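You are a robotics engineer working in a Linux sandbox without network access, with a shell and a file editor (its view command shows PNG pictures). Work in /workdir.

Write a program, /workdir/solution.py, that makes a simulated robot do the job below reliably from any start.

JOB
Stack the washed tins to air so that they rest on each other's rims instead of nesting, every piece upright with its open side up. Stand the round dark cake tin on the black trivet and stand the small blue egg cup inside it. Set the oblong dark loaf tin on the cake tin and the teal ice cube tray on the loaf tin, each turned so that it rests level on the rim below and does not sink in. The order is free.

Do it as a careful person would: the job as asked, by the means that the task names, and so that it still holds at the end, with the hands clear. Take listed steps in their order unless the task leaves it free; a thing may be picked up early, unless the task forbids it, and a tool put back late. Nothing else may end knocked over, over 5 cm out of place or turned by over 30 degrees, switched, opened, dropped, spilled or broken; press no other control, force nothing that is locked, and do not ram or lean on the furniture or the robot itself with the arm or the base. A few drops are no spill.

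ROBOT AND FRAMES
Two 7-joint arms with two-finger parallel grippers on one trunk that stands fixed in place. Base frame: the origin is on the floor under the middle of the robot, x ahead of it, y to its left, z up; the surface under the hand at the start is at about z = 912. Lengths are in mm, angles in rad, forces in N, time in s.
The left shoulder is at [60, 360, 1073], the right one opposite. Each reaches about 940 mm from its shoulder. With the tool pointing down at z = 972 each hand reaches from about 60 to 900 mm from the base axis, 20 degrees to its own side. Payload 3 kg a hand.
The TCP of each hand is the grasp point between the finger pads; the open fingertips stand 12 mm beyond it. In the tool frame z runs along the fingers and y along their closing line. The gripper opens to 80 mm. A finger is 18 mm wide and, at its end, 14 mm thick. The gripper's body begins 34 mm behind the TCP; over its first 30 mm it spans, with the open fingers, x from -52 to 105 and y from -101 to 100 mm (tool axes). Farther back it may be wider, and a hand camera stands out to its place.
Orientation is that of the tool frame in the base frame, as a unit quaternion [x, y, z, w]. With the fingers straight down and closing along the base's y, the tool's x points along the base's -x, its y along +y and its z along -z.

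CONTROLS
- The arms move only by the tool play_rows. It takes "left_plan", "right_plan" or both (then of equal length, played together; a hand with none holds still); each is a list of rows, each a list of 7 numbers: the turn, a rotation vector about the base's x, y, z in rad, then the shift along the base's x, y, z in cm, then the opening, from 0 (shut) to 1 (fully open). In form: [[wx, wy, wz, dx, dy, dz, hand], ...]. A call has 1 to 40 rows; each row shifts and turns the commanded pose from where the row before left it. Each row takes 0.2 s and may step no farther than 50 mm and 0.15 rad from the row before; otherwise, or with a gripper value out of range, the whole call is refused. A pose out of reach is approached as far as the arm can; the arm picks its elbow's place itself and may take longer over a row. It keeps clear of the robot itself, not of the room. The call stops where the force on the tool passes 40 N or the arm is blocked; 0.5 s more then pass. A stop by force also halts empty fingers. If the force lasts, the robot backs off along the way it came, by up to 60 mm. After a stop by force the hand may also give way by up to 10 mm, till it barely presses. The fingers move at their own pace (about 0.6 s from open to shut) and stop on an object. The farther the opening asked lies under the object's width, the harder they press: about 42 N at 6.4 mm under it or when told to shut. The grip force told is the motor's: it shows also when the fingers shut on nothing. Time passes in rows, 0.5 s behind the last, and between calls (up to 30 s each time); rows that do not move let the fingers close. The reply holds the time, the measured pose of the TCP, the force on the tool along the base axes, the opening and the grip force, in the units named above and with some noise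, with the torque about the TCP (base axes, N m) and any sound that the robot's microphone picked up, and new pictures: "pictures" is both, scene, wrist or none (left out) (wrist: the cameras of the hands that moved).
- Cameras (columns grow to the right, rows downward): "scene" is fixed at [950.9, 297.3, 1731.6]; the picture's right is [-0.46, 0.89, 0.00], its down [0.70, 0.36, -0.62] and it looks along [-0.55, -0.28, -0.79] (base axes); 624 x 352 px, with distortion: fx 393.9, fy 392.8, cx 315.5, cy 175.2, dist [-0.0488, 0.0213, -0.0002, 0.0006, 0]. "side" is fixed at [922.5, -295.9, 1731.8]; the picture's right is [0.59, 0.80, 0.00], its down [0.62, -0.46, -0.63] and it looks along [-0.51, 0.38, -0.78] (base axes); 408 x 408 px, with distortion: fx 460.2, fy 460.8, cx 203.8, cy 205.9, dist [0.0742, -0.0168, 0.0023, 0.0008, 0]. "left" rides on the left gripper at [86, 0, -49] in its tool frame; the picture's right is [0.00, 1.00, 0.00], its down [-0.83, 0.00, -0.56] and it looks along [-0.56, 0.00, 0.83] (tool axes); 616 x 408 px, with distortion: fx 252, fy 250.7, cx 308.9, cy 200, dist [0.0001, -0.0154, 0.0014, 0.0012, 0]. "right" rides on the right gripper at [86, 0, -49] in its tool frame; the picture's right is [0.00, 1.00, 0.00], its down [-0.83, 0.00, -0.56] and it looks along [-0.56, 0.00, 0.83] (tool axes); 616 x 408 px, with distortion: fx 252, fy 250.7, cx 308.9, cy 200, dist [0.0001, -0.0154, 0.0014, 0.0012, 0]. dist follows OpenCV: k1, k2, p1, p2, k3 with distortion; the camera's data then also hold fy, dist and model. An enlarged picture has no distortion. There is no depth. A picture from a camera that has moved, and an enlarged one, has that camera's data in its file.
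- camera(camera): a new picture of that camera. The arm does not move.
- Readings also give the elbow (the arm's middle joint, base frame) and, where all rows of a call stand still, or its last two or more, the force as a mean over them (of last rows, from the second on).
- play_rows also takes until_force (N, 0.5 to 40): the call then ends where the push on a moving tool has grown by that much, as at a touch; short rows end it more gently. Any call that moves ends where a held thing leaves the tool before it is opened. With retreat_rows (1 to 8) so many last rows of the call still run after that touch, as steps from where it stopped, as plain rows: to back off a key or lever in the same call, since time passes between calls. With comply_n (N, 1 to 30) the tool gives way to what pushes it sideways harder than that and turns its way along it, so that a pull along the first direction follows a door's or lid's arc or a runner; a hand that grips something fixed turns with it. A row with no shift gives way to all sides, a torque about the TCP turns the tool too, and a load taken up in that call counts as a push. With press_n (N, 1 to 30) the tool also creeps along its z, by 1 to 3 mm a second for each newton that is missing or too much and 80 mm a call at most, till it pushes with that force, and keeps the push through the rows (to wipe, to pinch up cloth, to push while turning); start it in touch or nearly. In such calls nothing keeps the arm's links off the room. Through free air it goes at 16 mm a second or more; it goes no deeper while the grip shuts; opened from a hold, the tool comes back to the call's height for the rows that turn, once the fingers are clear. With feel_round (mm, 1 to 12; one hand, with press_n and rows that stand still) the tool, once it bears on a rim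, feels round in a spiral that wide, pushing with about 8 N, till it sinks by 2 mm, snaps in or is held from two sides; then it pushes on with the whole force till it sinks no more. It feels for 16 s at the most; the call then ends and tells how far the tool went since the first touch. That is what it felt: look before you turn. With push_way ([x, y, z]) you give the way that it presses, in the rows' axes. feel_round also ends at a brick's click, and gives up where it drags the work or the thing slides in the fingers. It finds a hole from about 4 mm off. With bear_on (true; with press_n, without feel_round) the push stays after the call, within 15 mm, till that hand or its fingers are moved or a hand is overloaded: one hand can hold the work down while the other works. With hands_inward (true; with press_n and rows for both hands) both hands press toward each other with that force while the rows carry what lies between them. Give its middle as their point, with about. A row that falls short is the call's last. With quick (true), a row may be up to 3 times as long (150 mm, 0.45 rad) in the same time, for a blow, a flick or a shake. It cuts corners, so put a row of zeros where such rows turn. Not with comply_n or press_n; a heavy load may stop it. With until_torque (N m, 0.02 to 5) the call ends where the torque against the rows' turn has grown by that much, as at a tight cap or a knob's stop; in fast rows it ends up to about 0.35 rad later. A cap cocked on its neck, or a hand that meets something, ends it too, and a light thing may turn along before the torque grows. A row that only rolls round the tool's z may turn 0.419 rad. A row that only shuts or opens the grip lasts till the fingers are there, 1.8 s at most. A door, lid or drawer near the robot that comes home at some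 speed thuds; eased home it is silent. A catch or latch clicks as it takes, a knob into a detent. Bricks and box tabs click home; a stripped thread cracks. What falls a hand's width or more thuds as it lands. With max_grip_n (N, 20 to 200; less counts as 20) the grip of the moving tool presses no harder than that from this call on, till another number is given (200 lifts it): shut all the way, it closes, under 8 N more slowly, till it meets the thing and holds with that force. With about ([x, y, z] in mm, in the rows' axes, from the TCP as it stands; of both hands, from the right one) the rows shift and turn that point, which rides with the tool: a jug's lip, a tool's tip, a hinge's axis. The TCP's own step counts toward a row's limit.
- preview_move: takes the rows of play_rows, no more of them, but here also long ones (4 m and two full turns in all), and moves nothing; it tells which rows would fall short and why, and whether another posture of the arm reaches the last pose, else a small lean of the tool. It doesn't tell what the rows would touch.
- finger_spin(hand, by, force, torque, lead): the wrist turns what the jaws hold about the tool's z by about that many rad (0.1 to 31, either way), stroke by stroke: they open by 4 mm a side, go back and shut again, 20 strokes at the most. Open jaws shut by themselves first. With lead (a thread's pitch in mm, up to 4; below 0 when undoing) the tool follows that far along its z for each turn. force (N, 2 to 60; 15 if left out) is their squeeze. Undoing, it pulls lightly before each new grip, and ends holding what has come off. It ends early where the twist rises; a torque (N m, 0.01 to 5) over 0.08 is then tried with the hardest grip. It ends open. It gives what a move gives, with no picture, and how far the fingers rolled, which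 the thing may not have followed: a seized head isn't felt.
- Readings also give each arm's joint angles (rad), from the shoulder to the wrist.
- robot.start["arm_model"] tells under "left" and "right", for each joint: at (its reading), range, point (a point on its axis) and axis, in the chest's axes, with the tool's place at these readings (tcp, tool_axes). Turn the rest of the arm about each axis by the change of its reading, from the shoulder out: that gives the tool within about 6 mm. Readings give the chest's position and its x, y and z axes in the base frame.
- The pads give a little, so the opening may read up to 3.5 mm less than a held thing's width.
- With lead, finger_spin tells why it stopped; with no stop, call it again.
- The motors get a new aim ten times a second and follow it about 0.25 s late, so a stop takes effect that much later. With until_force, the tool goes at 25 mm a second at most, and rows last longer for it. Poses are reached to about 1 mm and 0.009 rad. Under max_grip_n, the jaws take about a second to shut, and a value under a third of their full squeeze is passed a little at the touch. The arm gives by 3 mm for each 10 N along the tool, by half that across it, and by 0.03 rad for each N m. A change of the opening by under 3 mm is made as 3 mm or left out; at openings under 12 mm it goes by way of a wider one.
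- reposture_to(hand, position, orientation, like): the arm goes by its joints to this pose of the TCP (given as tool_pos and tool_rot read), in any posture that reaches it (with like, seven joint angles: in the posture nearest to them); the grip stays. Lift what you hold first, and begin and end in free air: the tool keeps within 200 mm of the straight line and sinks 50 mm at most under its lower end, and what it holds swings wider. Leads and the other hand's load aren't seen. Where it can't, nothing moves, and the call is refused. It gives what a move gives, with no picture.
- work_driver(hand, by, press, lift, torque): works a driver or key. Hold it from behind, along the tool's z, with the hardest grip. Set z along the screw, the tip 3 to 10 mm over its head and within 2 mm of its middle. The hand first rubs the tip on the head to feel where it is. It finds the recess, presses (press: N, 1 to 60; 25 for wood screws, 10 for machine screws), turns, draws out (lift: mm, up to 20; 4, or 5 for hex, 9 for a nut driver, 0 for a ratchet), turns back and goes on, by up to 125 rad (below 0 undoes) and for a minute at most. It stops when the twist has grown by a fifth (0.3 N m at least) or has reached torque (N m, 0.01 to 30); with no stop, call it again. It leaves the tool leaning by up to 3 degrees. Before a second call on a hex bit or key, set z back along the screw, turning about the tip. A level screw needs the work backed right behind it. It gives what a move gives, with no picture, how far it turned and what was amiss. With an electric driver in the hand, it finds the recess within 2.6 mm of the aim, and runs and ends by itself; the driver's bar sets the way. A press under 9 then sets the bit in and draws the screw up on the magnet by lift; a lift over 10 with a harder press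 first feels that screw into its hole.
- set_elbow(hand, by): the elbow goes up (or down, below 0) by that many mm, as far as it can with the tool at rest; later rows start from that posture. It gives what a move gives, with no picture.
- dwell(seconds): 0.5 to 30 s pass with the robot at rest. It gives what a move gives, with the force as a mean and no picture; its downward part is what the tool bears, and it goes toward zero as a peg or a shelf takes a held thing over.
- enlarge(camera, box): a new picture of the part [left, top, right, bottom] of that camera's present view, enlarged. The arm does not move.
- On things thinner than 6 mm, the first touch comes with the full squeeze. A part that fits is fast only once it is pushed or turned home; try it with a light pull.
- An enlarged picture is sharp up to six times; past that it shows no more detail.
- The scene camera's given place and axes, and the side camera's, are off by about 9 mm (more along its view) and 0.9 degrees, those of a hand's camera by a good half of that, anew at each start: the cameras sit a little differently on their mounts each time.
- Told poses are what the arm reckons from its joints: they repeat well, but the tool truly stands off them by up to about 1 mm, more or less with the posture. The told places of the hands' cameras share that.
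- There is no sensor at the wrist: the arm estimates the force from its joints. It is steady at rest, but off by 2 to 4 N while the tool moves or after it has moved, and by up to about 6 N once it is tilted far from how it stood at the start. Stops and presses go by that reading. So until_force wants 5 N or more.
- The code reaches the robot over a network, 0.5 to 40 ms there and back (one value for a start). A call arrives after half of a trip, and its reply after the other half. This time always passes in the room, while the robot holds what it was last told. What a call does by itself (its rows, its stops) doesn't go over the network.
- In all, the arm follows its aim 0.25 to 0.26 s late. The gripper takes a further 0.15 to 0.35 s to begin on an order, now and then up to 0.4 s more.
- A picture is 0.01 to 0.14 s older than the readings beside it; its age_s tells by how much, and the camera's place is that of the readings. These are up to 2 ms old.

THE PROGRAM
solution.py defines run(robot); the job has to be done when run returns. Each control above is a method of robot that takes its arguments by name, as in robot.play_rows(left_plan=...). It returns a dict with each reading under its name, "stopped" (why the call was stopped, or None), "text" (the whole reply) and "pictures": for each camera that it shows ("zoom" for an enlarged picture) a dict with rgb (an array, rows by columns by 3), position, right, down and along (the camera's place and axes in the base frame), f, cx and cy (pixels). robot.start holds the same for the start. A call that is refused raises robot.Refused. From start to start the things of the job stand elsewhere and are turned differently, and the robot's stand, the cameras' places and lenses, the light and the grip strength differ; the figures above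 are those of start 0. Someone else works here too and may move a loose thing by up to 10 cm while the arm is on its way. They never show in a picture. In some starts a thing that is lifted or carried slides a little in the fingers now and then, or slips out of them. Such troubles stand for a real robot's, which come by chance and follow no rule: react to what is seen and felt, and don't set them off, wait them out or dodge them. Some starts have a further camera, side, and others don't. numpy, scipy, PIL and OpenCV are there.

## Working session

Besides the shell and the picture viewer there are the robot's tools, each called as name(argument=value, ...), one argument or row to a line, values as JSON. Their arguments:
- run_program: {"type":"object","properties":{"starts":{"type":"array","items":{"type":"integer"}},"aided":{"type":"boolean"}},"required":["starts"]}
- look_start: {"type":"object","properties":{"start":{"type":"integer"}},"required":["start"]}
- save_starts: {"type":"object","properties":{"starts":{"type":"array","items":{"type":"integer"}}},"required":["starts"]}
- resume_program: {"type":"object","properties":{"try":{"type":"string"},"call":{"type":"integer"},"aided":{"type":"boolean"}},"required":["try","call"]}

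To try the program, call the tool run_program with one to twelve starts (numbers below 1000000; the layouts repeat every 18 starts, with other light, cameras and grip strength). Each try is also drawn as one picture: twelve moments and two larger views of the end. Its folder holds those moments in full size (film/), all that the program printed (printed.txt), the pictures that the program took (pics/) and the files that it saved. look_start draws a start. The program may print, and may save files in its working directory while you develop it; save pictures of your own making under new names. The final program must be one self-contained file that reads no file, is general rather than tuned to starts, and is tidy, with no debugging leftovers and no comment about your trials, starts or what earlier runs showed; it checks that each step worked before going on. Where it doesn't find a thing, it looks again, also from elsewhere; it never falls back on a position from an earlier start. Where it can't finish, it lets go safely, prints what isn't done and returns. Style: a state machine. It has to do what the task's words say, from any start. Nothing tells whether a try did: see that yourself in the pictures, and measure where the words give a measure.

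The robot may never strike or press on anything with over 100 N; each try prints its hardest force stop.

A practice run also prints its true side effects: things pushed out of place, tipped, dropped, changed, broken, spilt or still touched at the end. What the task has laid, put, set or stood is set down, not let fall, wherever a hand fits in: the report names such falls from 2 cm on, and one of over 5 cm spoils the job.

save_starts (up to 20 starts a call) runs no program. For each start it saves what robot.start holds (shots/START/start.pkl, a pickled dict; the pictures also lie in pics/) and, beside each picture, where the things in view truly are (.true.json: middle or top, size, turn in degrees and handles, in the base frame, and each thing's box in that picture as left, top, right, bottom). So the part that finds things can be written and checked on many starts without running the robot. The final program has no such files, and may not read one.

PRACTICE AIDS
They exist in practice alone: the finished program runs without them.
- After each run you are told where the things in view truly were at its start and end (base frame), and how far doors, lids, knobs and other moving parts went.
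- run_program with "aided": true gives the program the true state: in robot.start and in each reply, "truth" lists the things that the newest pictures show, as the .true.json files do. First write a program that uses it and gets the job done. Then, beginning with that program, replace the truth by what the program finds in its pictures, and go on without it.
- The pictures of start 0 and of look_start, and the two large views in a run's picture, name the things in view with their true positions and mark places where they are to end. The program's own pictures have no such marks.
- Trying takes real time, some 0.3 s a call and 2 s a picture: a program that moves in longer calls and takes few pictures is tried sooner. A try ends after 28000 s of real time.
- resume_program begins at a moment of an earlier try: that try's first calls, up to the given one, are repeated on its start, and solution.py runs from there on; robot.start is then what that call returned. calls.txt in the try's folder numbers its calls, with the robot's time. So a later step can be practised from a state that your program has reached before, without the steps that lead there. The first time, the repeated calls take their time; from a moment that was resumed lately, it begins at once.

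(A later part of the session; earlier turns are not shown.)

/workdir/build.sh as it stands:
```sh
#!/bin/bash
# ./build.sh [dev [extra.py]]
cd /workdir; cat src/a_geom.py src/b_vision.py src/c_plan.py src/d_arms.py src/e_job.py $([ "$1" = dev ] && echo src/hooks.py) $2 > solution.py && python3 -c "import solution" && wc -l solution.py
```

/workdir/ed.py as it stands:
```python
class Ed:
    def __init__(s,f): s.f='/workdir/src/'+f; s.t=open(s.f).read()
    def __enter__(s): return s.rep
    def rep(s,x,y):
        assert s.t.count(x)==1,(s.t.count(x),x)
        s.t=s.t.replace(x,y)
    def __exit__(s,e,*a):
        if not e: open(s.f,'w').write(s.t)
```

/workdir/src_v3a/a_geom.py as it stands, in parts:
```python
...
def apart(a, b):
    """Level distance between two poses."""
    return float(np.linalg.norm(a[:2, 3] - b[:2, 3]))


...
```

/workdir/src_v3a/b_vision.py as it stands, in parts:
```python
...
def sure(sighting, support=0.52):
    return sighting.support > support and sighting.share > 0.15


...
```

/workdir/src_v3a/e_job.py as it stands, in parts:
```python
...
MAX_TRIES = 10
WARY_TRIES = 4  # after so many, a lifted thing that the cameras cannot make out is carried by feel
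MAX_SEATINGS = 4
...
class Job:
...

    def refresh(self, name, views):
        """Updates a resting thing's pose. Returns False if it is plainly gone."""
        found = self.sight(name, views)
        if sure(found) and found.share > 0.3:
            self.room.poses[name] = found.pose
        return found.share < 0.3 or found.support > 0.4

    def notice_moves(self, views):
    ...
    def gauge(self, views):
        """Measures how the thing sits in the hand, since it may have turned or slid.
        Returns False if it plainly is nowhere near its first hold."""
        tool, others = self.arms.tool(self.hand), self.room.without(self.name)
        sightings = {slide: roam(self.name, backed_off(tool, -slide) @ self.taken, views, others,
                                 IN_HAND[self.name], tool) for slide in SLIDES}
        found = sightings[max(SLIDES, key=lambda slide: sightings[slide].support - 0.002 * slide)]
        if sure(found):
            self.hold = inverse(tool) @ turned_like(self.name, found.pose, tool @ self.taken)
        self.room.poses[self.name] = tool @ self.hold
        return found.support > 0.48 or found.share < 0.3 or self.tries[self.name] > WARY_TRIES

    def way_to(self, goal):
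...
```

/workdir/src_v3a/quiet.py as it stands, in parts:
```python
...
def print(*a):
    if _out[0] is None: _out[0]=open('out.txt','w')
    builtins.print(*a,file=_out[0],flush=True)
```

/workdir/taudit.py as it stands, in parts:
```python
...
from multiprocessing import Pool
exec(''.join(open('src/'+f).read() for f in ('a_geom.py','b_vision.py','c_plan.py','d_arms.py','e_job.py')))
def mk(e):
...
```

run_program(
  starts=[138,139,140,141,142,143,144,145,146,147,148,149],
  aided=true,
)

```text
start 138: the program ran to its end; ended at 258 s after 160 calls; force stops 0; side effects: none; picture: runs/032_start138/film.png
truly, at the start (base frame, mm): cake tin middle [480.0, 50.0, 949.0], turned 0.0 degrees; trivet middle [690.0, 50.0, 921.0], turned -90.0 degrees; egg cup middle [522.0, -274.0, 943.0], turned 92.0 degrees; loaf tin middle [567.0, 254.0, 947.0], turned -171.0 degrees; ice cube tray middle [530.0, -140.0, 928.0], turned 0.0 degrees; saucepan lid middle [903.0, -116.0, 1027.0], turned -130.0 degrees; saucepan middle [850.0, -180.0, 961.0], turned -130.0 degrees; tea towel middle [568.0, 550.0, 915.0], its own corners [[443.0, 392.0, 913.0], [448.0, 393.0, 915.0], [447.0, 400.0, 916.0], [448.0, 404.0, 918.0]], 26% lying open; flask cup middle [1000.0, -320.0, 1144.0], turned -90.0 degrees; colander middle [890.0, 380.0, 974.0], turned -80.0 degrees; vacuum flask middle [1000.0, -320.0, 1038.0], turned -90.0 degrees; measuring jug middle [940.0, 80.0, 984.0], turned -60.0 degrees
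truly, at the end (base frame, mm): cake tin middle [689.0, 49.0, 967.0], turned 15.0 degrees; trivet middle [690.0, 50.0, 921.0], turned -90.0 degrees; egg cup middle [677.0, 42.0, 965.0], turned 121.0 degrees; loaf tin middle [689.0, 49.0, 1040.0], turned 174.0 degrees; ice cube tray middle [688.0, 52.0, 1091.0], turned 85.0 degrees
truly, parts that move: dial turns from 0 (shut) to 355 (open) degrees: 0 at the start, 0 to 0 on the way, 0 at the end

start 139: the program ran to its end; ended at 282 s after 179 calls; force stops 0; side effects: none; picture: runs/032_start139/film.png
truly, at the start (base frame, mm): cake tin middle [473.0, 77.0, 949.0], turned -5.0 degrees; trivet middle [690.0, 50.0, 921.0], turned -90.0 degrees; egg cup middle [503.0, -429.0, 943.0], turned 34.0 degrees; loaf tin middle [569.0, 306.0, 947.0], turned 3.0 degrees; ice cube tray middle [530.0, -140.0, 928.0], turned 0.0 degrees; saucepan lid middle [903.0, -116.0, 1027.0], turned -130.0 degrees
truly, at the end (base frame, mm): cake tin middle [690.0, 48.0, 967.0], turned 15.0 degrees; trivet middle [690.0, 50.0, 921.0], turned -90.0 degrees; egg cup middle [677.0, 39.0, 965.0], turned 62.0 degrees; loaf tin middle [691.0, 47.0, 1040.0], turned -11.0 degrees; ice cube tray middle [690.0, 48.0, 1091.0], turned 79.0 degrees
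truly, parts that move: top left unit drawer slides from 0 (shut) to 600 (open) mm: 0 at the start, 0 to 0 on the way, 0 at the end; dial turns from 0 (shut) to 355 (open) degrees: 0 at the start, 0 to 0 on the way, 0 at the end

start 140: the program ran to its end; ended at 278 s after 177 calls; force stops 0; side effects: none; picture: runs/032_start140/film.png
truly, at the start (base frame, mm): cake tin middle [480.0, 50.0, 949.0], turned 0.0 degrees; trivet middle [690.0, 50.0, 921.0], turned -90.0 degrees; egg cup middle [499.0, -416.0, 943.0], turned -129.0 degrees; loaf tin middle [593.0, 286.0, 947.0], turned -8.0 degrees; ice cube tray middle [529.0, -222.0, 928.0], turned -48.0 degrees; saucepan lid middle [903.0, -116.0, 1027.0], turned -130.0 degrees; flask cup middle [1000.0, -320.0, 1144.0], turned -90.0 degrees; tea towel middle [568.0, 550.0, 915.0], its own corners [[443.0, 392.0, 913.0], [448.0, 393.0, 915.0], [447.0, 400.0, 916.0], [448.0, 404.0, 918.0]], 26% lying open; saucepan middle [850.0, -180.0, 961.0], turned -130.0 degrees; vacuum flask middle [1000.0, -320.0, 1038.0], turned -90.0 degrees
truly, at the end (base frame, mm): cake tin middle [691.0, 49.0, 967.0], turned 14.0 degrees; trivet middle [690.0, 50.0, 921.0], turned -90.0 degrees; egg cup middle [679.0, 40.0, 965.0], turned -103.0 degrees; loaf tin middle [690.0, 47.0, 1040.0], turned -8.0 degrees; ice cube tray middle [690.0, 45.0, 1091.0], turned -98.0 degrees
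truly, parts that move: top left unit drawer slides from 0 (shut) to 600 (open) mm: 0 at the start, 0 to 0 on the way, 0 at the end; dial turns from 0 (shut) to 355 (open) degrees: 0 at the start, 0 to 0 on the way, 0 at the end; second left unit drawer slides from 0 (shut) to 600 (open) mm: 0 at the start, 0 to 0 on the way, 0 at the end

start 141: the program ran to its end; ended at 267 s after 172 calls; force stops 0; side effects: none; picture: runs/032_start141/film.png
truly, at the start (base frame, mm): cake tin middle [530.0, 50.0, 949.0], turned 0.0 degrees; trivet middle [740.0, 50.0, 921.0], turned -90.0 degrees; egg cup middle [517.0, -338.0, 943.0], turned 169.0 degrees; loaf tin middle [600.0, 270.0, 947.0], turned 0.0 degrees; ice cube tray middle [580.0, -140.0, 928.0], turned 0.0 degrees; saucepan lid middle [953.0, -116.0, 1027.0], turned -130.0 degrees; saucepan middle [900.0, -180.0, 961.0], turned -130.0 degrees; dishwasher program dial middle [435.0, -95.0, 795.0], turned to 0.0 degrees (shut 0.0, open 240.0)
truly, at the end (base frame, mm): cake tin middle [738.0, 48.0, 967.0], turned -1.0 degrees; trivet middle [740.0, 50.0, 921.0], turned -90.0 degrees; egg cup middle [700.0, 22.0, 965.0], turned -162.0 degrees; loaf tin middle [737.0, 46.0, 1040.0], turned -150.0 degrees; ice cube tray middle [737.0, 46.0, 1091.0], turned -59.0 degrees
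truly, parts that move: dishwasher program dial turns from 0 (shut) to 240 (open) degrees: 0 at the start, 0 to 0 on the way, 0 at the end; top left unit drawer slides from 0 (shut) to 600 (open) mm: 0 at the start, 0 to 0 on the way, 0 at the end; dial turns from 0 (shut) to 355 (open) degrees: 0 at the start, 0 to 0 on the way, 0 at the end; second left unit drawer slides from 0 (shut) to 600 (open) mm: 0 at the start, 0 to 0 on the way, 0 at the end

start 142: the program ran to its end; ended at 269 s after 163 calls; force stops 0; side effects: none; picture: runs/032_start142/film.png
truly, at the start (base frame, mm): cake tin middle [530.0, 100.0, 949.0], turned 0.0 degrees; trivet middle [740.0, 100.0, 921.0], turned -90.0 degrees; egg cup middle [521.0, -314.0, 943.0], turned 161.0 degrees; loaf tin middle [622.0, 305.0, 947.0], turned 7.0 degrees; ice cube tray middle [551.0, -159.0, 928.0], turned -159.0 degrees; tea towel middle [618.0, 600.0, 915.0], its own corners [[493.0, 442.0, 913.0], [498.0, 443.0, 915.0], [497.0, 450.0, 916.0], [498.0, 454.0, 918.0]], 26% lying open
truly, at the end (base frame, mm): cake tin middle [739.0, 99.0, 967.0], turned 20.0 degrees; trivet middle [740.0, 100.0, 921.0], turned -90.0 degrees; egg cup middle [698.0, 71.0, 965.0], turned -139.0 degrees; loaf tin middle [739.0, 97.0, 1040.0], turned 22.0 degrees; ice cube tray middle [739.0, 98.0, 1091.0], turned -68.0 degrees
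truly, parts that move: top left unit drawer slides from 0 (shut) to 600 (open) mm: 0 at the start, 0 to 0 on the way, 0 at the end; dial turns from 0 (shut) to 355 (open) degrees: 0 at the start, 0 to 0 on the way, 0 at the end

start 143: the program ran to its end; ended at 279 s after 172 calls; force stops 0; side effects: none; picture: runs/032_start143/film.png
truly, at the start (base frame, mm): cake tin middle [480.0, 50.0, 949.0], turned 0.0 degrees; trivet middle [690.0, 50.0, 921.0], turned -90.0 degrees; egg cup middle [582.0, -241.0, 943.0], turned -77.0 degrees; loaf tin middle [533.0, 253.0, 947.0], turned -2.0 degrees; ice cube tray middle [425.0, -259.0, 928.0], turned -86.0 degrees; saucepan lid middle [903.0, -116.0, 1027.0], turned -130.0 degrees; saucepan middle [850.0, -180.0, 961.0], turned -130.0 degrees; vacuum flask middle [1000.0, -320.0, 1038.0], turned -90.0 degrees
truly, at the end (base frame, mm): cake tin middle [689.0, 47.0, 967.0], turned 10.0 degrees; trivet middle [690.0, 50.0, 921.0], turned -90.0 degrees; egg cup middle [678.0, 37.0, 965.0], turned -46.0 degrees; loaf tin middle [688.0, 46.0, 1040.0], turned -16.0 degrees; ice cube tray middle [689.0, 44.0, 1091.0], turned -107.0 degrees
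truly, parts that move: dial turns from 0 (shut) to 355 (open) degrees: 0 at the start, 0 to 0 on the way, 0 at the end; second left unit drawer slides from 0 (shut) to 600 (open) mm: 0 at the start, 0 to 0 on the way, 0 at the end

start 144: the program ran to its end; ended at 273 s after 172 calls; force stops 0; side effects: none; picture: runs/032_start144/film.png
truly, at the start (base frame, mm): cake tin middle [455.0, 100.0, 949.0], turned -91.0 degrees; trivet middle [690.0, 100.0, 921.0], turned -90.0 degrees; egg cup middle [514.0, -315.0, 943.0], turned -93.0 degrees; loaf tin middle [550.0, 320.0, 947.0], turned 0.0 degrees; ice cube tray middle [513.0, -97.0, 928.0], turned -178.0 degrees; tea towel middle [568.0, 600.0, 915.0], its own corners [[443.0, 442.0, 913.0], [448.0, 443.0, 915.0], [447.0, 450.0, 916.0], [447.0, 455.0, 918.0]], 26% lying open; colander middle [890.0, 430.0, 974.0], turned -80.0 degrees
truly, at the end (base frame, mm): cake tin middle [690.0, 98.0, 967.0], turned -91.0 degrees; trivet middle [690.0, 100.0, 921.0], turned -90.0 degrees; egg cup middle [652.0, 73.0, 965.0], turned -63.0 degrees; loaf tin middle [690.0, 97.0, 1040.0], turned -14.0 degrees; ice cube tray middle [689.0, 97.0, 1091.0], turned -105.0 degrees
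truly, parts that move: dishwasher program dial turns from 0 (shut) to 240 (open) degrees: 0 at the start, 0 to 0 on the way, 0 at the end; top left unit drawer slides from 0 (shut) to 600 (open) mm: 0 at the start, 0 to 0 on the way, 0 at the end; dial turns from 0 (shut) to 355 (open) degrees: 0 at the start, 0 to 0 on the way, 0 at the end; second left unit drawer slides from 0 (shut) to 600 (open) mm: 0 at the start, 0 to 0 on the way, 0 at the end

start 145: the program ran to its end; ended at 255 s after 155 calls; force stops 0; side effects: none; picture: runs/032_start145/film.png
truly, at the start (base frame, mm): cake tin middle [530.0, 100.0, 949.0], turned 0.0 degrees; trivet middle [740.0, 100.0, 921.0], turned -90.0 degrees; egg cup middle [640.0, -204.0, 943.0], turned -161.0 degrees; loaf tin middle [590.0, 304.0, 947.0], turned -7.0 degrees; ice cube tray middle [580.0, -90.0, 928.0], turned 0.0 degrees; tea towel middle [618.0, 600.0, 915.0], its own corners [[493.0, 442.0, 913.0], [498.0, 443.0, 915.0], [497.0, 450.0, 916.0], [498.0, 454.0, 918.0]], 26% lying open; saucepan lid middle [953.0, -66.0, 1027.0], turned -130.0 degrees; saucepan middle [900.0, -130.0, 961.0], turned -130.0 degrees
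truly, at the end (base frame, mm): cake tin middle [740.0, 99.0, 967.0], turned 19.0 degrees; trivet middle [740.0, 100.0, 921.0], turned -90.0 degrees; egg cup middle [704.0, 71.0, 965.0], turned -101.0 degrees; loaf tin middle [739.0, 98.0, 1040.0], turned 24.0 degrees; ice cube tray middle [739.0, 98.0, 1091.0], turned -66.0 degrees
truly, parts that move: dishwasher power button slides from 0 (shut) to 2 (open) mm: -0 at the start, -0 to -0 on the way, -0 at the end; dishwasher program dial turns from 0 (shut) to 240 (open) degrees: 0 at the start, 0 to 0 on the way, 0 at the end; top left unit drawer slides from 0 (shut) to 600 (open) mm: 0 at the start, 0 to 0 on the way, 0 at the end; dial turns from 0 (shut) to 355 (open) degrees: 0 at the start, 0 to 0 on the way, 0 at the end

start 146: the program ran to its end; ended at 263 s after 163 calls; force stops 0; side effects: none; picture: runs/032_start146/film.png
truly, at the start (base frame, mm): cake tin middle [530.0, 0.0, 949.0], turned 0.0 degrees; trivet middle [740.0, 0.0, 921.0], turned -90.0 degrees; egg cup middle [573.0, -454.0, 943.0], turned -82.0 degrees; loaf tin middle [536.0, 233.0, 947.0], turned 14.0 degrees; ice cube tray middle [580.0, -190.0, 928.0], turned 0.0 degrees; tea towel middle [618.0, 500.0, 915.0], its own corners [[493.0, 342.0, 913.0], [498.0, 343.0, 915.0], [497.0, 350.0, 916.0], [498.0, 354.0, 918.0]], 26% lying open; colander middle [940.0, 330.0, 974.0], turned -80.0 degrees; dishwasher program dial middle [435.0, -145.0, 795.0], turned to 0.0 degrees (shut 0.0, open 240.0); measuring jug middle [990.0, 30.0, 984.0], turned -60.0 degrees
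truly, at the end (base frame, mm): cake tin middle [741.0, 0.0, 967.0], turned 14.0 degrees; trivet middle [740.0, 0.0, 921.0], turned -90.0 degrees; egg cup middle [703.0, -25.0, 965.0], turned -52.0 degrees; loaf tin middle [743.0, 5.0, 1040.0], turned 74.0 degrees; ice cube tray middle [741.0, 6.0, 1091.0], turned -16.0 degrees
truly, parts that move: dishwasher program dial turns from 0 (shut) to 240 (open) degrees: 0 at the start, 0 to 0 on the way, 0 at the end; top left unit drawer slides from 0 (shut) to 600 (open) mm: 0 at the start, 0 to 0 on the way, 0 at the end; dial turns from 0 (shut) to 355 (open) degrees: 0 at the start, 0 to 0 on the way, 0 at the end; second left unit drawer slides from 0 (shut) to 600 (open) mm: 0 at the start, 0 to 0 on the way, 0 at the end

start 147: the program ran to its end; ended at 263 s after 169 calls; force stops 0; side effects: none; picture: runs/032_start147/film.png
truly, at the start (base frame, mm): cake tin middle [430.0, 50.0, 949.0], turned 0.0 degrees; trivet middle [640.0, 50.0, 921.0], turned -90.0 degrees; egg cup middle [360.0, -330.0, 943.0], turned -21.0 degrees; loaf tin middle [450.0, 264.0, 947.0], turned 176.0 degrees; ice cube tray middle [480.0, -140.0, 928.0], turned 0.0 degrees; colander middle [840.0, 380.0, 974.0], turned -80.0 degrees; saucepan lid middle [853.0, -116.0, 1027.0], turned -130.0 degrees; measuring jug middle [890.0, 80.0, 984.0], turned -60.0 degrees; tea towel middle [518.0, 550.0, 915.0], its own corners [[393.0, 392.0, 913.0], [398.0, 393.0, 915.0], [397.0, 400.0, 916.0], [398.0, 405.0, 918.0]], 26% lying open; saucepan middle [800.0, -180.0, 961.0], turned -130.0 degrees
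truly, at the end (base frame, mm): cake tin middle [639.0, 49.0, 967.0], turned 12.0 degrees; trivet middle [640.0, 50.0, 921.0], turned -90.0 degrees; egg cup middle [627.0, 40.0, 965.0], turned 43.0 degrees; loaf tin middle [638.0, 46.0, 1040.0], turned 161.0 degrees; ice cube tray middle [637.0, 46.0, 1091.0], turned 71.0 degrees
truly, parts that move: dial turns from 0 (shut) to 355 (open) degrees: 0 at the start, 0 to 0 on the way, 0 at the end; dishwasher program dial turns from 0 (shut) to 240 (open) degrees: 0 at the start, 0 to 0 on the way, 0 at the end

start 148: the program ran to its end; ended at 259 s after 162 calls; force stops 0; side effects: none; picture: runs/032_start148/film.png
truly, at the start (base frame, mm): cake tin middle [530.0, 50.0, 949.0], turned 0.0 degrees; trivet middle [740.0, 50.0, 921.0], turned -90.0 degrees; egg cup middle [532.0, -247.0, 943.0], turned 3.0 degrees; loaf tin middle [528.0, 273.0, 947.0], turned -178.0 degrees; ice cube tray middle [580.0, -140.0, 928.0], turned 0.0 degrees; saucepan lid middle [953.0, -116.0, 1027.0], turned -130.0 degrees; saucepan middle [900.0, -180.0, 961.0], turned -130.0 degrees; flask cup middle [1050.0, -320.0, 1144.0], turned -90.0 degrees; vacuum flask middle [1050.0, -320.0, 1038.0], turned -90.0 degrees
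truly, at the end (base frame, mm): cake tin middle [738.0, 48.0, 967.0], turned -4.0 degrees; trivet middle [740.0, 50.0, 921.0], turned -90.0 degrees; egg cup middle [700.0, 23.0, 965.0], turned -25.0 degrees; loaf tin middle [740.0, 47.0, 1040.0], turned -164.0 degrees; ice cube tray middle [741.0, 48.0, 1091.0], turned -74.0 degrees
truly, parts that move: dishwasher program dial turns from 0 (shut) to 240 (open) degrees: 0 at the start, 0 to 0 on the way, 0 at the end; top left unit drawer slides from 0 (shut) to 600 (open) mm: 0 at the start, 0 to 0 on the way, 0 at the end; dial turns from 0 (shut) to 355 (open) degrees: 0 at the start, 0 to 0 on the way, 0 at the end; second left unit drawer slides from 0 (shut) to 600 (open) mm: 0 at the start, 0 to 0 on the way, 0 at the end

start 149: the program ran to its end; ended at 264 s after 168 calls; force stops 0; side effects: none; picture: runs/032_start149/film.png
truly, at the start (base frame, mm): cake tin middle [530.0, 0.0, 949.0], turned 0.0 degrees; trivet middle [740.0, 0.0, 921.0], turned -90.0 degrees; egg cup middle [780.0, -466.0, 943.0], turned 20.0 degrees; loaf tin middle [600.0, 220.0, 947.0], turned 0.0 degrees; ice cube tray middle [534.0, -200.0, 928.0], turned 12.0 degrees; tea towel middle [618.0, 500.0, 915.0], its own corners [[493.0, 342.0, 913.0], [498.0, 343.0, 915.0], [497.0, 350.0, 916.0], [498.0, 354.0, 918.0]], 26% lying open; dishwasher program dial middle [435.0, -145.0, 795.0], turned to 0.0 degrees (shut 0.0, open 240.0); colander middle [940.0, 330.0, 974.0], turned -80.0 degrees
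truly, at the end (base frame, mm): cake tin middle [739.0, 0.0, 967.0], turned -9.0 degrees; trivet middle [740.0, 0.0, 921.0], turned -90.0 degrees; egg cup middle [715.0, -16.0, 965.0], turned 81.0 degrees; loaf tin middle [738.0, 1.0, 1040.0], turned -60.0 degrees; ice cube tray middle [740.0, 0.0, 1091.0], turned 29.0 degrees
truly, parts that move: dishwasher program dial turns from 0 (shut) to 240 (open) degrees: 0 at the start, 0 to 0 on the way, 0 at the end; dial turns from 0 (shut) to 355 (open) degrees: 0 at the start, 0 to 0 on the way, 0 at the end; top left unit drawer slides from 0 (shut) to 600 (open) mm: 0 at the start, 0 to 0 on the way, 0 at the end; second left unit drawer slides from 0 (shut) to 600 (open) mm: 0 at the start, 0 to 0 on the way, 0 at the end
```

```bash
cd /workdir; python3 digest.py 032 9 0.55 | cut -c1-190
```

```text
== 032_start138
   CARRY egg cup #18 | roam egg cup sup 0.33 share 1.00 err [0.6, -6.6, -11.9] yaw 0.0 tilt 0.8/0
   ALIGN egg cup #22 | roam egg cup sup 0.49 share 1.02 err [-2.5, 2.1, -3.4] yaw 0.0 tilt 0.7/0
                     | roam egg cup sup 0.50 share 1.00 err [-2.4, 2.4, -3.7] yaw 0.0 tilt 0.7/0
== 032_start139
   APPROACH cake tin #3 | !! MOVED cake tin [473.0, 77.0, 949.0] -> [474.0, 46.0, 949.0] yaw -5.0 -5.0 tilt 0 (in work: cake tin)
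   ALIGN cake tin #13 | sight trivet sup 0.49 share 0.23 err [-2.7, -2.0, -0.9] yaw -0.2 tilt 0.2/0
   CARRY egg cup #23 | roam egg cup sup 0.38 share 0.96 err [1.3, -2.8, -8.2] yaw 0.0 tilt 0.3/1
   CARRY egg cup #24 | roam egg cup sup 0.52 share 1.08 err [-1.4, 0.1, -0.7] yaw 0.0 tilt 0.7/1
                     | roam egg cup sup 0.53 share 1.08 err [-1.3, 0.3, -1.0] yaw 0.0 tilt 0.9/1
                     | roam egg cup sup 0.51 share 1.06 err [-1.5, 0.4, -1.4] yaw 0.0 tilt 0.9/1
   CARRY egg cup #26 | roam egg cup sup 0.51 share 1.06 err [-2.1, 1.2, -1.2] yaw 0.0 tilt 0.5/1
                     | roam egg cup sup 0.38 share 0.92 err [-2.1, 0.3, -5.5] yaw 0.0 tilt 2.5/1
                     | roam egg cup sup 0.36 share 0.92 err [-2.1, 0.1, -6.7] yaw 0.0 tilt 2.7/1
   ALIGN egg cup #28 | roam egg cup sup 0.50 share 1.02 err [1.0, -2.0, 2.9] yaw 0.0 tilt 1.4/1
                     | roam egg cup sup 0.50 share 1.00 err [-2.4, 2.3, -3.6] yaw 0.0 tilt 0.3/1
                     | roam egg cup sup 0.48 share 1.00 err [-2.5, 2.7, -3.8] yaw 0.0 tilt 0.8/1
   ALIGN loaf tin #41 | w 2.9 slide [0.5, -0.6, 12.3] [-1.5, 0.2, 0.3]
== 032_start140
   APPROACH egg cup #14 | !! MOVED egg cup [499.0, -416.0, 943.0] -> [587.0, -439.0, 943.0] yaw -129.0 -131.0 tilt 0 (in work: egg cup)
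   CARRY egg cup #25 | roam egg cup sup 0.36 share 1.00 err [-1.3, 1.3, -5.6] yaw 0.0 tilt 1.9/1
                     | roam egg cup sup 0.54 share 1.04 err [-0.8, 3.1, -2.1] yaw 0.0 tilt 0.5/1
   ALIGN egg cup #27 | roam egg cup sup 0.45 share 1.02 err [-1.6, 3.8, -5.5] yaw 0.0 tilt 1.0/1
                     | roam egg cup sup 0.46 share 1.02 err [-1.9, 3.8, -6.1] yaw 0.0 tilt 1.4/1
== 032_start141
   ALIGN cake tin #10 | sight trivet sup 0.48 share 0.17 err [-1.6, -2.4, 1.3] yaw -0.2 tilt 0.2/0
   ALIGN egg cup #24 | roam egg cup sup 0.50 share 0.92 err [0.7, 1.1, -2.5] yaw 0.0 tilt 0.7/1
                     | roam egg cup sup 0.50 share 0.92 err [1.0, 1.3, -3.0] yaw 0.0 tilt 1.0/1
   SET_DOWN egg cup #25 | roam egg cup sup 0.11 share 0.20 err [0.0, -0.1, -20.4] yaw 0.0 tilt 1.2/1
   CARRY loaf tin #35 | roam loaf tin sup 0.56 share 0.42 err [3.9, -2.9, -2.7] yaw -0.5 tilt 4.3/0
== 032_start142
   CARRY egg cup #20 | roam egg cup sup 0.52 share 1.04 err [-11.5, 2.8, -6.5] yaw 0.0 tilt 5.0/1
   ALIGN egg cup #23 | roam egg cup sup 0.54 share 0.88 err [-2.1, -0.2, -3.1] yaw 0.0 tilt 1.6/1
                     | roam egg cup sup 0.53 share 0.90 err [-2.5, -0.5, -4.0] yaw 0.0 tilt 1.8/1
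== 032_start143
   ALIGN cake tin #9 | sight trivet sup 0.51 share 0.17 err [-2.9, -1.3, 1.5] yaw -0.1 tilt 0.2/0
   APPROACH loaf tin #27 | !! MOVED loaf tin [533.0, 253.0, 947.0] -> [615.0, 232.0, 947.0] yaw -2.0 -1.0 tilt 0 (in work: loaf tin)
   CARRY loaf tin #33 | roam loaf tin sup 0.62 share 0.75 err [-9.7, -3.9, -5.7] yaw -1.2 tilt 8.0/2
== 032_start144
   APPROACH cake tin #3 | !! MOVED cake tin [455.0, 100.0, 949.0] -> [457.0, 130.0, 949.0] yaw -91.0 -92.0 tilt 0 (in work: cake tin)
== 032_start145
== 032_start146
   ALIGN cake tin #9 | sight trivet sup 0.50 share 0.20 err [-4.2, -1.7, 0.2] yaw -0.1 tilt 0.2/0
   ALIGN loaf tin #36 | sight cake tin sup 0.49 share 0.77 err [0.3, -1.4, 1.0] yaw 0.0 tilt 0.1/0
== 032_start147
   ALIGN cake tin #9 | sight trivet sup 0.50 share 0.18 err [-3.8, -0.5, 0.7] yaw -0.2 tilt 0.1/0
   LIFT loaf tin #31 | roam loaf tin sup 0.70 share 0.77 err [-1.6, 7.1, 5.5] yaw 0.6 tilt 7.3/1
                     | roam loaf tin sup 0.70 share 0.76 err [-1.3, 8.2, 4.5] yaw 0.5 tilt 7.2/1
== 032_start148
   ALIGN cake tin #10 | sight trivet sup 0.53 share 0.18 err [-1.7, -1.1, -0.3] yaw -0.0 tilt 0.2/0
   ALIGN egg cup #23 | w 48.8 slide [1.8, -0.1, 10.1] [-0.1, 0.5, 0.4]
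   LIFT loaf tin #30 | roam loaf tin sup 0.65 share 0.73 err [-5.1, 3.7, 6.3] yaw -0.4 tilt 6.7/1
                     | w 3.0 slide [-3.3, -1.2, -12.5] [-6.4, -0.6, 0.5]
   CARRY loaf tin #31 | roam loaf tin sup 0.62 share 0.75 err [-6.6, 4.8, 5.9] yaw -0.1 tilt 2.0/6
== 032_start149
   ALIGN cake tin #10 | sight trivet sup 0.40 share 0.16 err [-0.9, 0.8, 0.2] yaw -0.1 tilt 0.3/0
   ALIGN egg cup #25 | roam egg cup sup 0.43 share 0.88 err [2.0, -0.3, -8.5] yaw 0.0 tilt 1.9/1
                     | roam egg cup sup 0.43 share 0.88 err [2.7, -0.2, -9.4] yaw 0.0 tilt 1.5/1
   ALIGN loaf tin #38 | sight cake tin sup 0.50 share 0.84 err [-1.8, -0.4, 0.1] yaw 0.0 tilt 0.0/0
                      | w 2.7 slide [-1.2, -1.8, 9.3] [-1.4, 0.8, 0.3]
```

```bash
cd /workdir && cat > margins.py <<'E'
import sys,glob,re,collections,numpy as np
G=collections.defaultdict(list); S=collections.defaultdict(list)
for p in sys.argv[1:]:
  for f in sorted(glob.glob('runs/%s*/out.txt'%p)):
    txt=open(f).read()
    if 'HARNESS' in txt: txt=txt[:txt.index('HARNESS')]
    for blk in re.split(r'\n(?=[A-Z_]+ .*#)',txt):
        h=blk.split('\n')[0]; st=h.split()[0]
        r=[(float(a),float(b),n) for n,a,b in re.findall(r'roam (.*?) sup ([\d.]+) share ([\d.]+)',blk)]
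        if st in('LIFT','CARRY','ALIGN') and len(r)==3 and 'w 0.' not in blk:
            b=max(r)
            if b[1]>=0.3: G[b[2]].append((b[0],f[5:-8],st))
        if st=='ALIGN':
            for n,a,b in re.findall(r'sight (.*?) sup ([\d.]+) share ([\d.]+)',blk):
                S[n+' under '+h.split(' ',1)[1].split(' #')[0]].append((float(a),float(b),f[5:-8]))
for n,v in G.items(): print('gauge',n,len(v),sorted(v)[:5])
for n,v in S.items(): print('refresh',n,len(v),'share>=.3:',sorted(x for x in v if x[1]>=0.3)[:4],'n low share',sum(x[1]<0.3 for x in v))
E
python3 margins.py 016 017 027 028 029 030 031 032
```

```text
gauge loaf tin 38 [(0.57, '032_start141', 'CARRY'), (0.58, '032_start141', 'CARRY'), (0.62, '032_start148', 'CARRY'), (0.65, '032_start141', 'CARRY'), (0.65, '032_start148', 'LIFT')]
gauge ice cube tray 47 [(0.66, '032_start138', 'CARRY'), (0.67, '032_start146', 'CARRY'), (0.69, '032_start138', 'CARRY'), (0.7, '032_start144', 'CARRY'), (0.71, '032_start143', 'CARRY')]
refresh trivet under cake tin 48 share>=.3: [] n low share 48
refresh cake tin under egg cup 48 share>=.3: [(0.63, 1.33, '031_start132'), (0.63, 1.47, '032_start138'), (0.64, 1.34, '017_start60'), (0.65, 1.34, '030_start136')] n low share 0
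refresh cake tin under loaf tin 36 share>=.3: [(0.49, 0.77, '032_start146'), (0.5, 0.84, '032_start149'), (0.51, 0.59, '017_start62'), (0.54, 0.65, '017_start65')] n low share 0
refresh loaf tin under ice cube tray 36 share>=.3: [(0.56, 0.57, '032_start138'), (0.58, 0.57, '017_start65'), (0.61, 0.62, '032_start139'), (0.62, 0.57, '017_start61')] n low share 0
```

```bash
cd /workdir && sed -i "s/and 'w 0.' not in blk/and '  w 0.' not in blk/" margins.py && python3 margins.py 027 028 029 030 031 032 | grep gauge | cut -c1-260; python3 - <<'E'
from ed import Ed
with Ed('e_job.py') as rep:
    rep('''        if sure(found) and found.share > 0.3:
            self.room.poses[name] = found.pose
        return found.share < 0.3 or found.support > 0.4
''','''        if sure(found) and (found.share > 0.3 or apart(found.pose, self.room.poses[name]) > 10):
            self.room.poses[name] = found.pose
        return not self.belied(found, 0.4)
''')
    rep('''        return found.support > 0.48 or found.share < 0.3 or self.tries[self.name] > WARY_TRIES
''','''        return not self.belied(found, 0.48)
''')
    rep('''    def refresh(self, name, views):''','''    def belied(self, sighting, support):
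        """Whether the pictures show the place of a thing well, but not the thing."""
        return sighting.share > 0.3 and sighting.support < support and self.tries[self.name] <= WARY_TRIES

    def refresh(self, name, views):''')
    rep("WARY_TRIES = 4  # after so many, a lifted thing that the cameras cannot make out is carried by feel","WARY_TRIES = 4  # after so many, the work goes on by feel where the cameras cannot make a thing out")
E
```

```text
gauge cake tin 118 [(0.63, '032_start149', 'CARRY'), (0.66, '029_start137', 'CARRY'), (0.66, '029_start137', 'CARRY'), (0.68, '032_start149', 'LIFT'), (0.69, '029_start137', 'CARRY')]
gauge egg cup 168 [(0.5, '032_start139', 'ALIGN'), (0.51, '032_start139', 'CARRY'), (0.53, '032_start139', 'CARRY'), (0.57, '032_start140', 'ALIGN'), (0.58, '032_start138', 'ALIGN')]
gauge loaf tin 77 [(0.57, '032_start141', 'CARRY'), (0.58, '032_start141', 'CARRY'), (0.62, '032_start148', 'CARRY'), (0.65, '032_start141', 'CARRY'), (0.65, '032_start148', 'LIFT')]
gauge ice cube tray 85 [(0.66, '032_start138', 'CARRY'), (0.67, '032_start146', 'CARRY'), (0.69, '032_start138', 'CARRY'), (0.7, '032_start144', 'CARRY'), (0.71, '032_start142', 'CARRY')]
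```

```bash
cd /workdir && ./build.sh dev
```

```text
1615 solution.py
```

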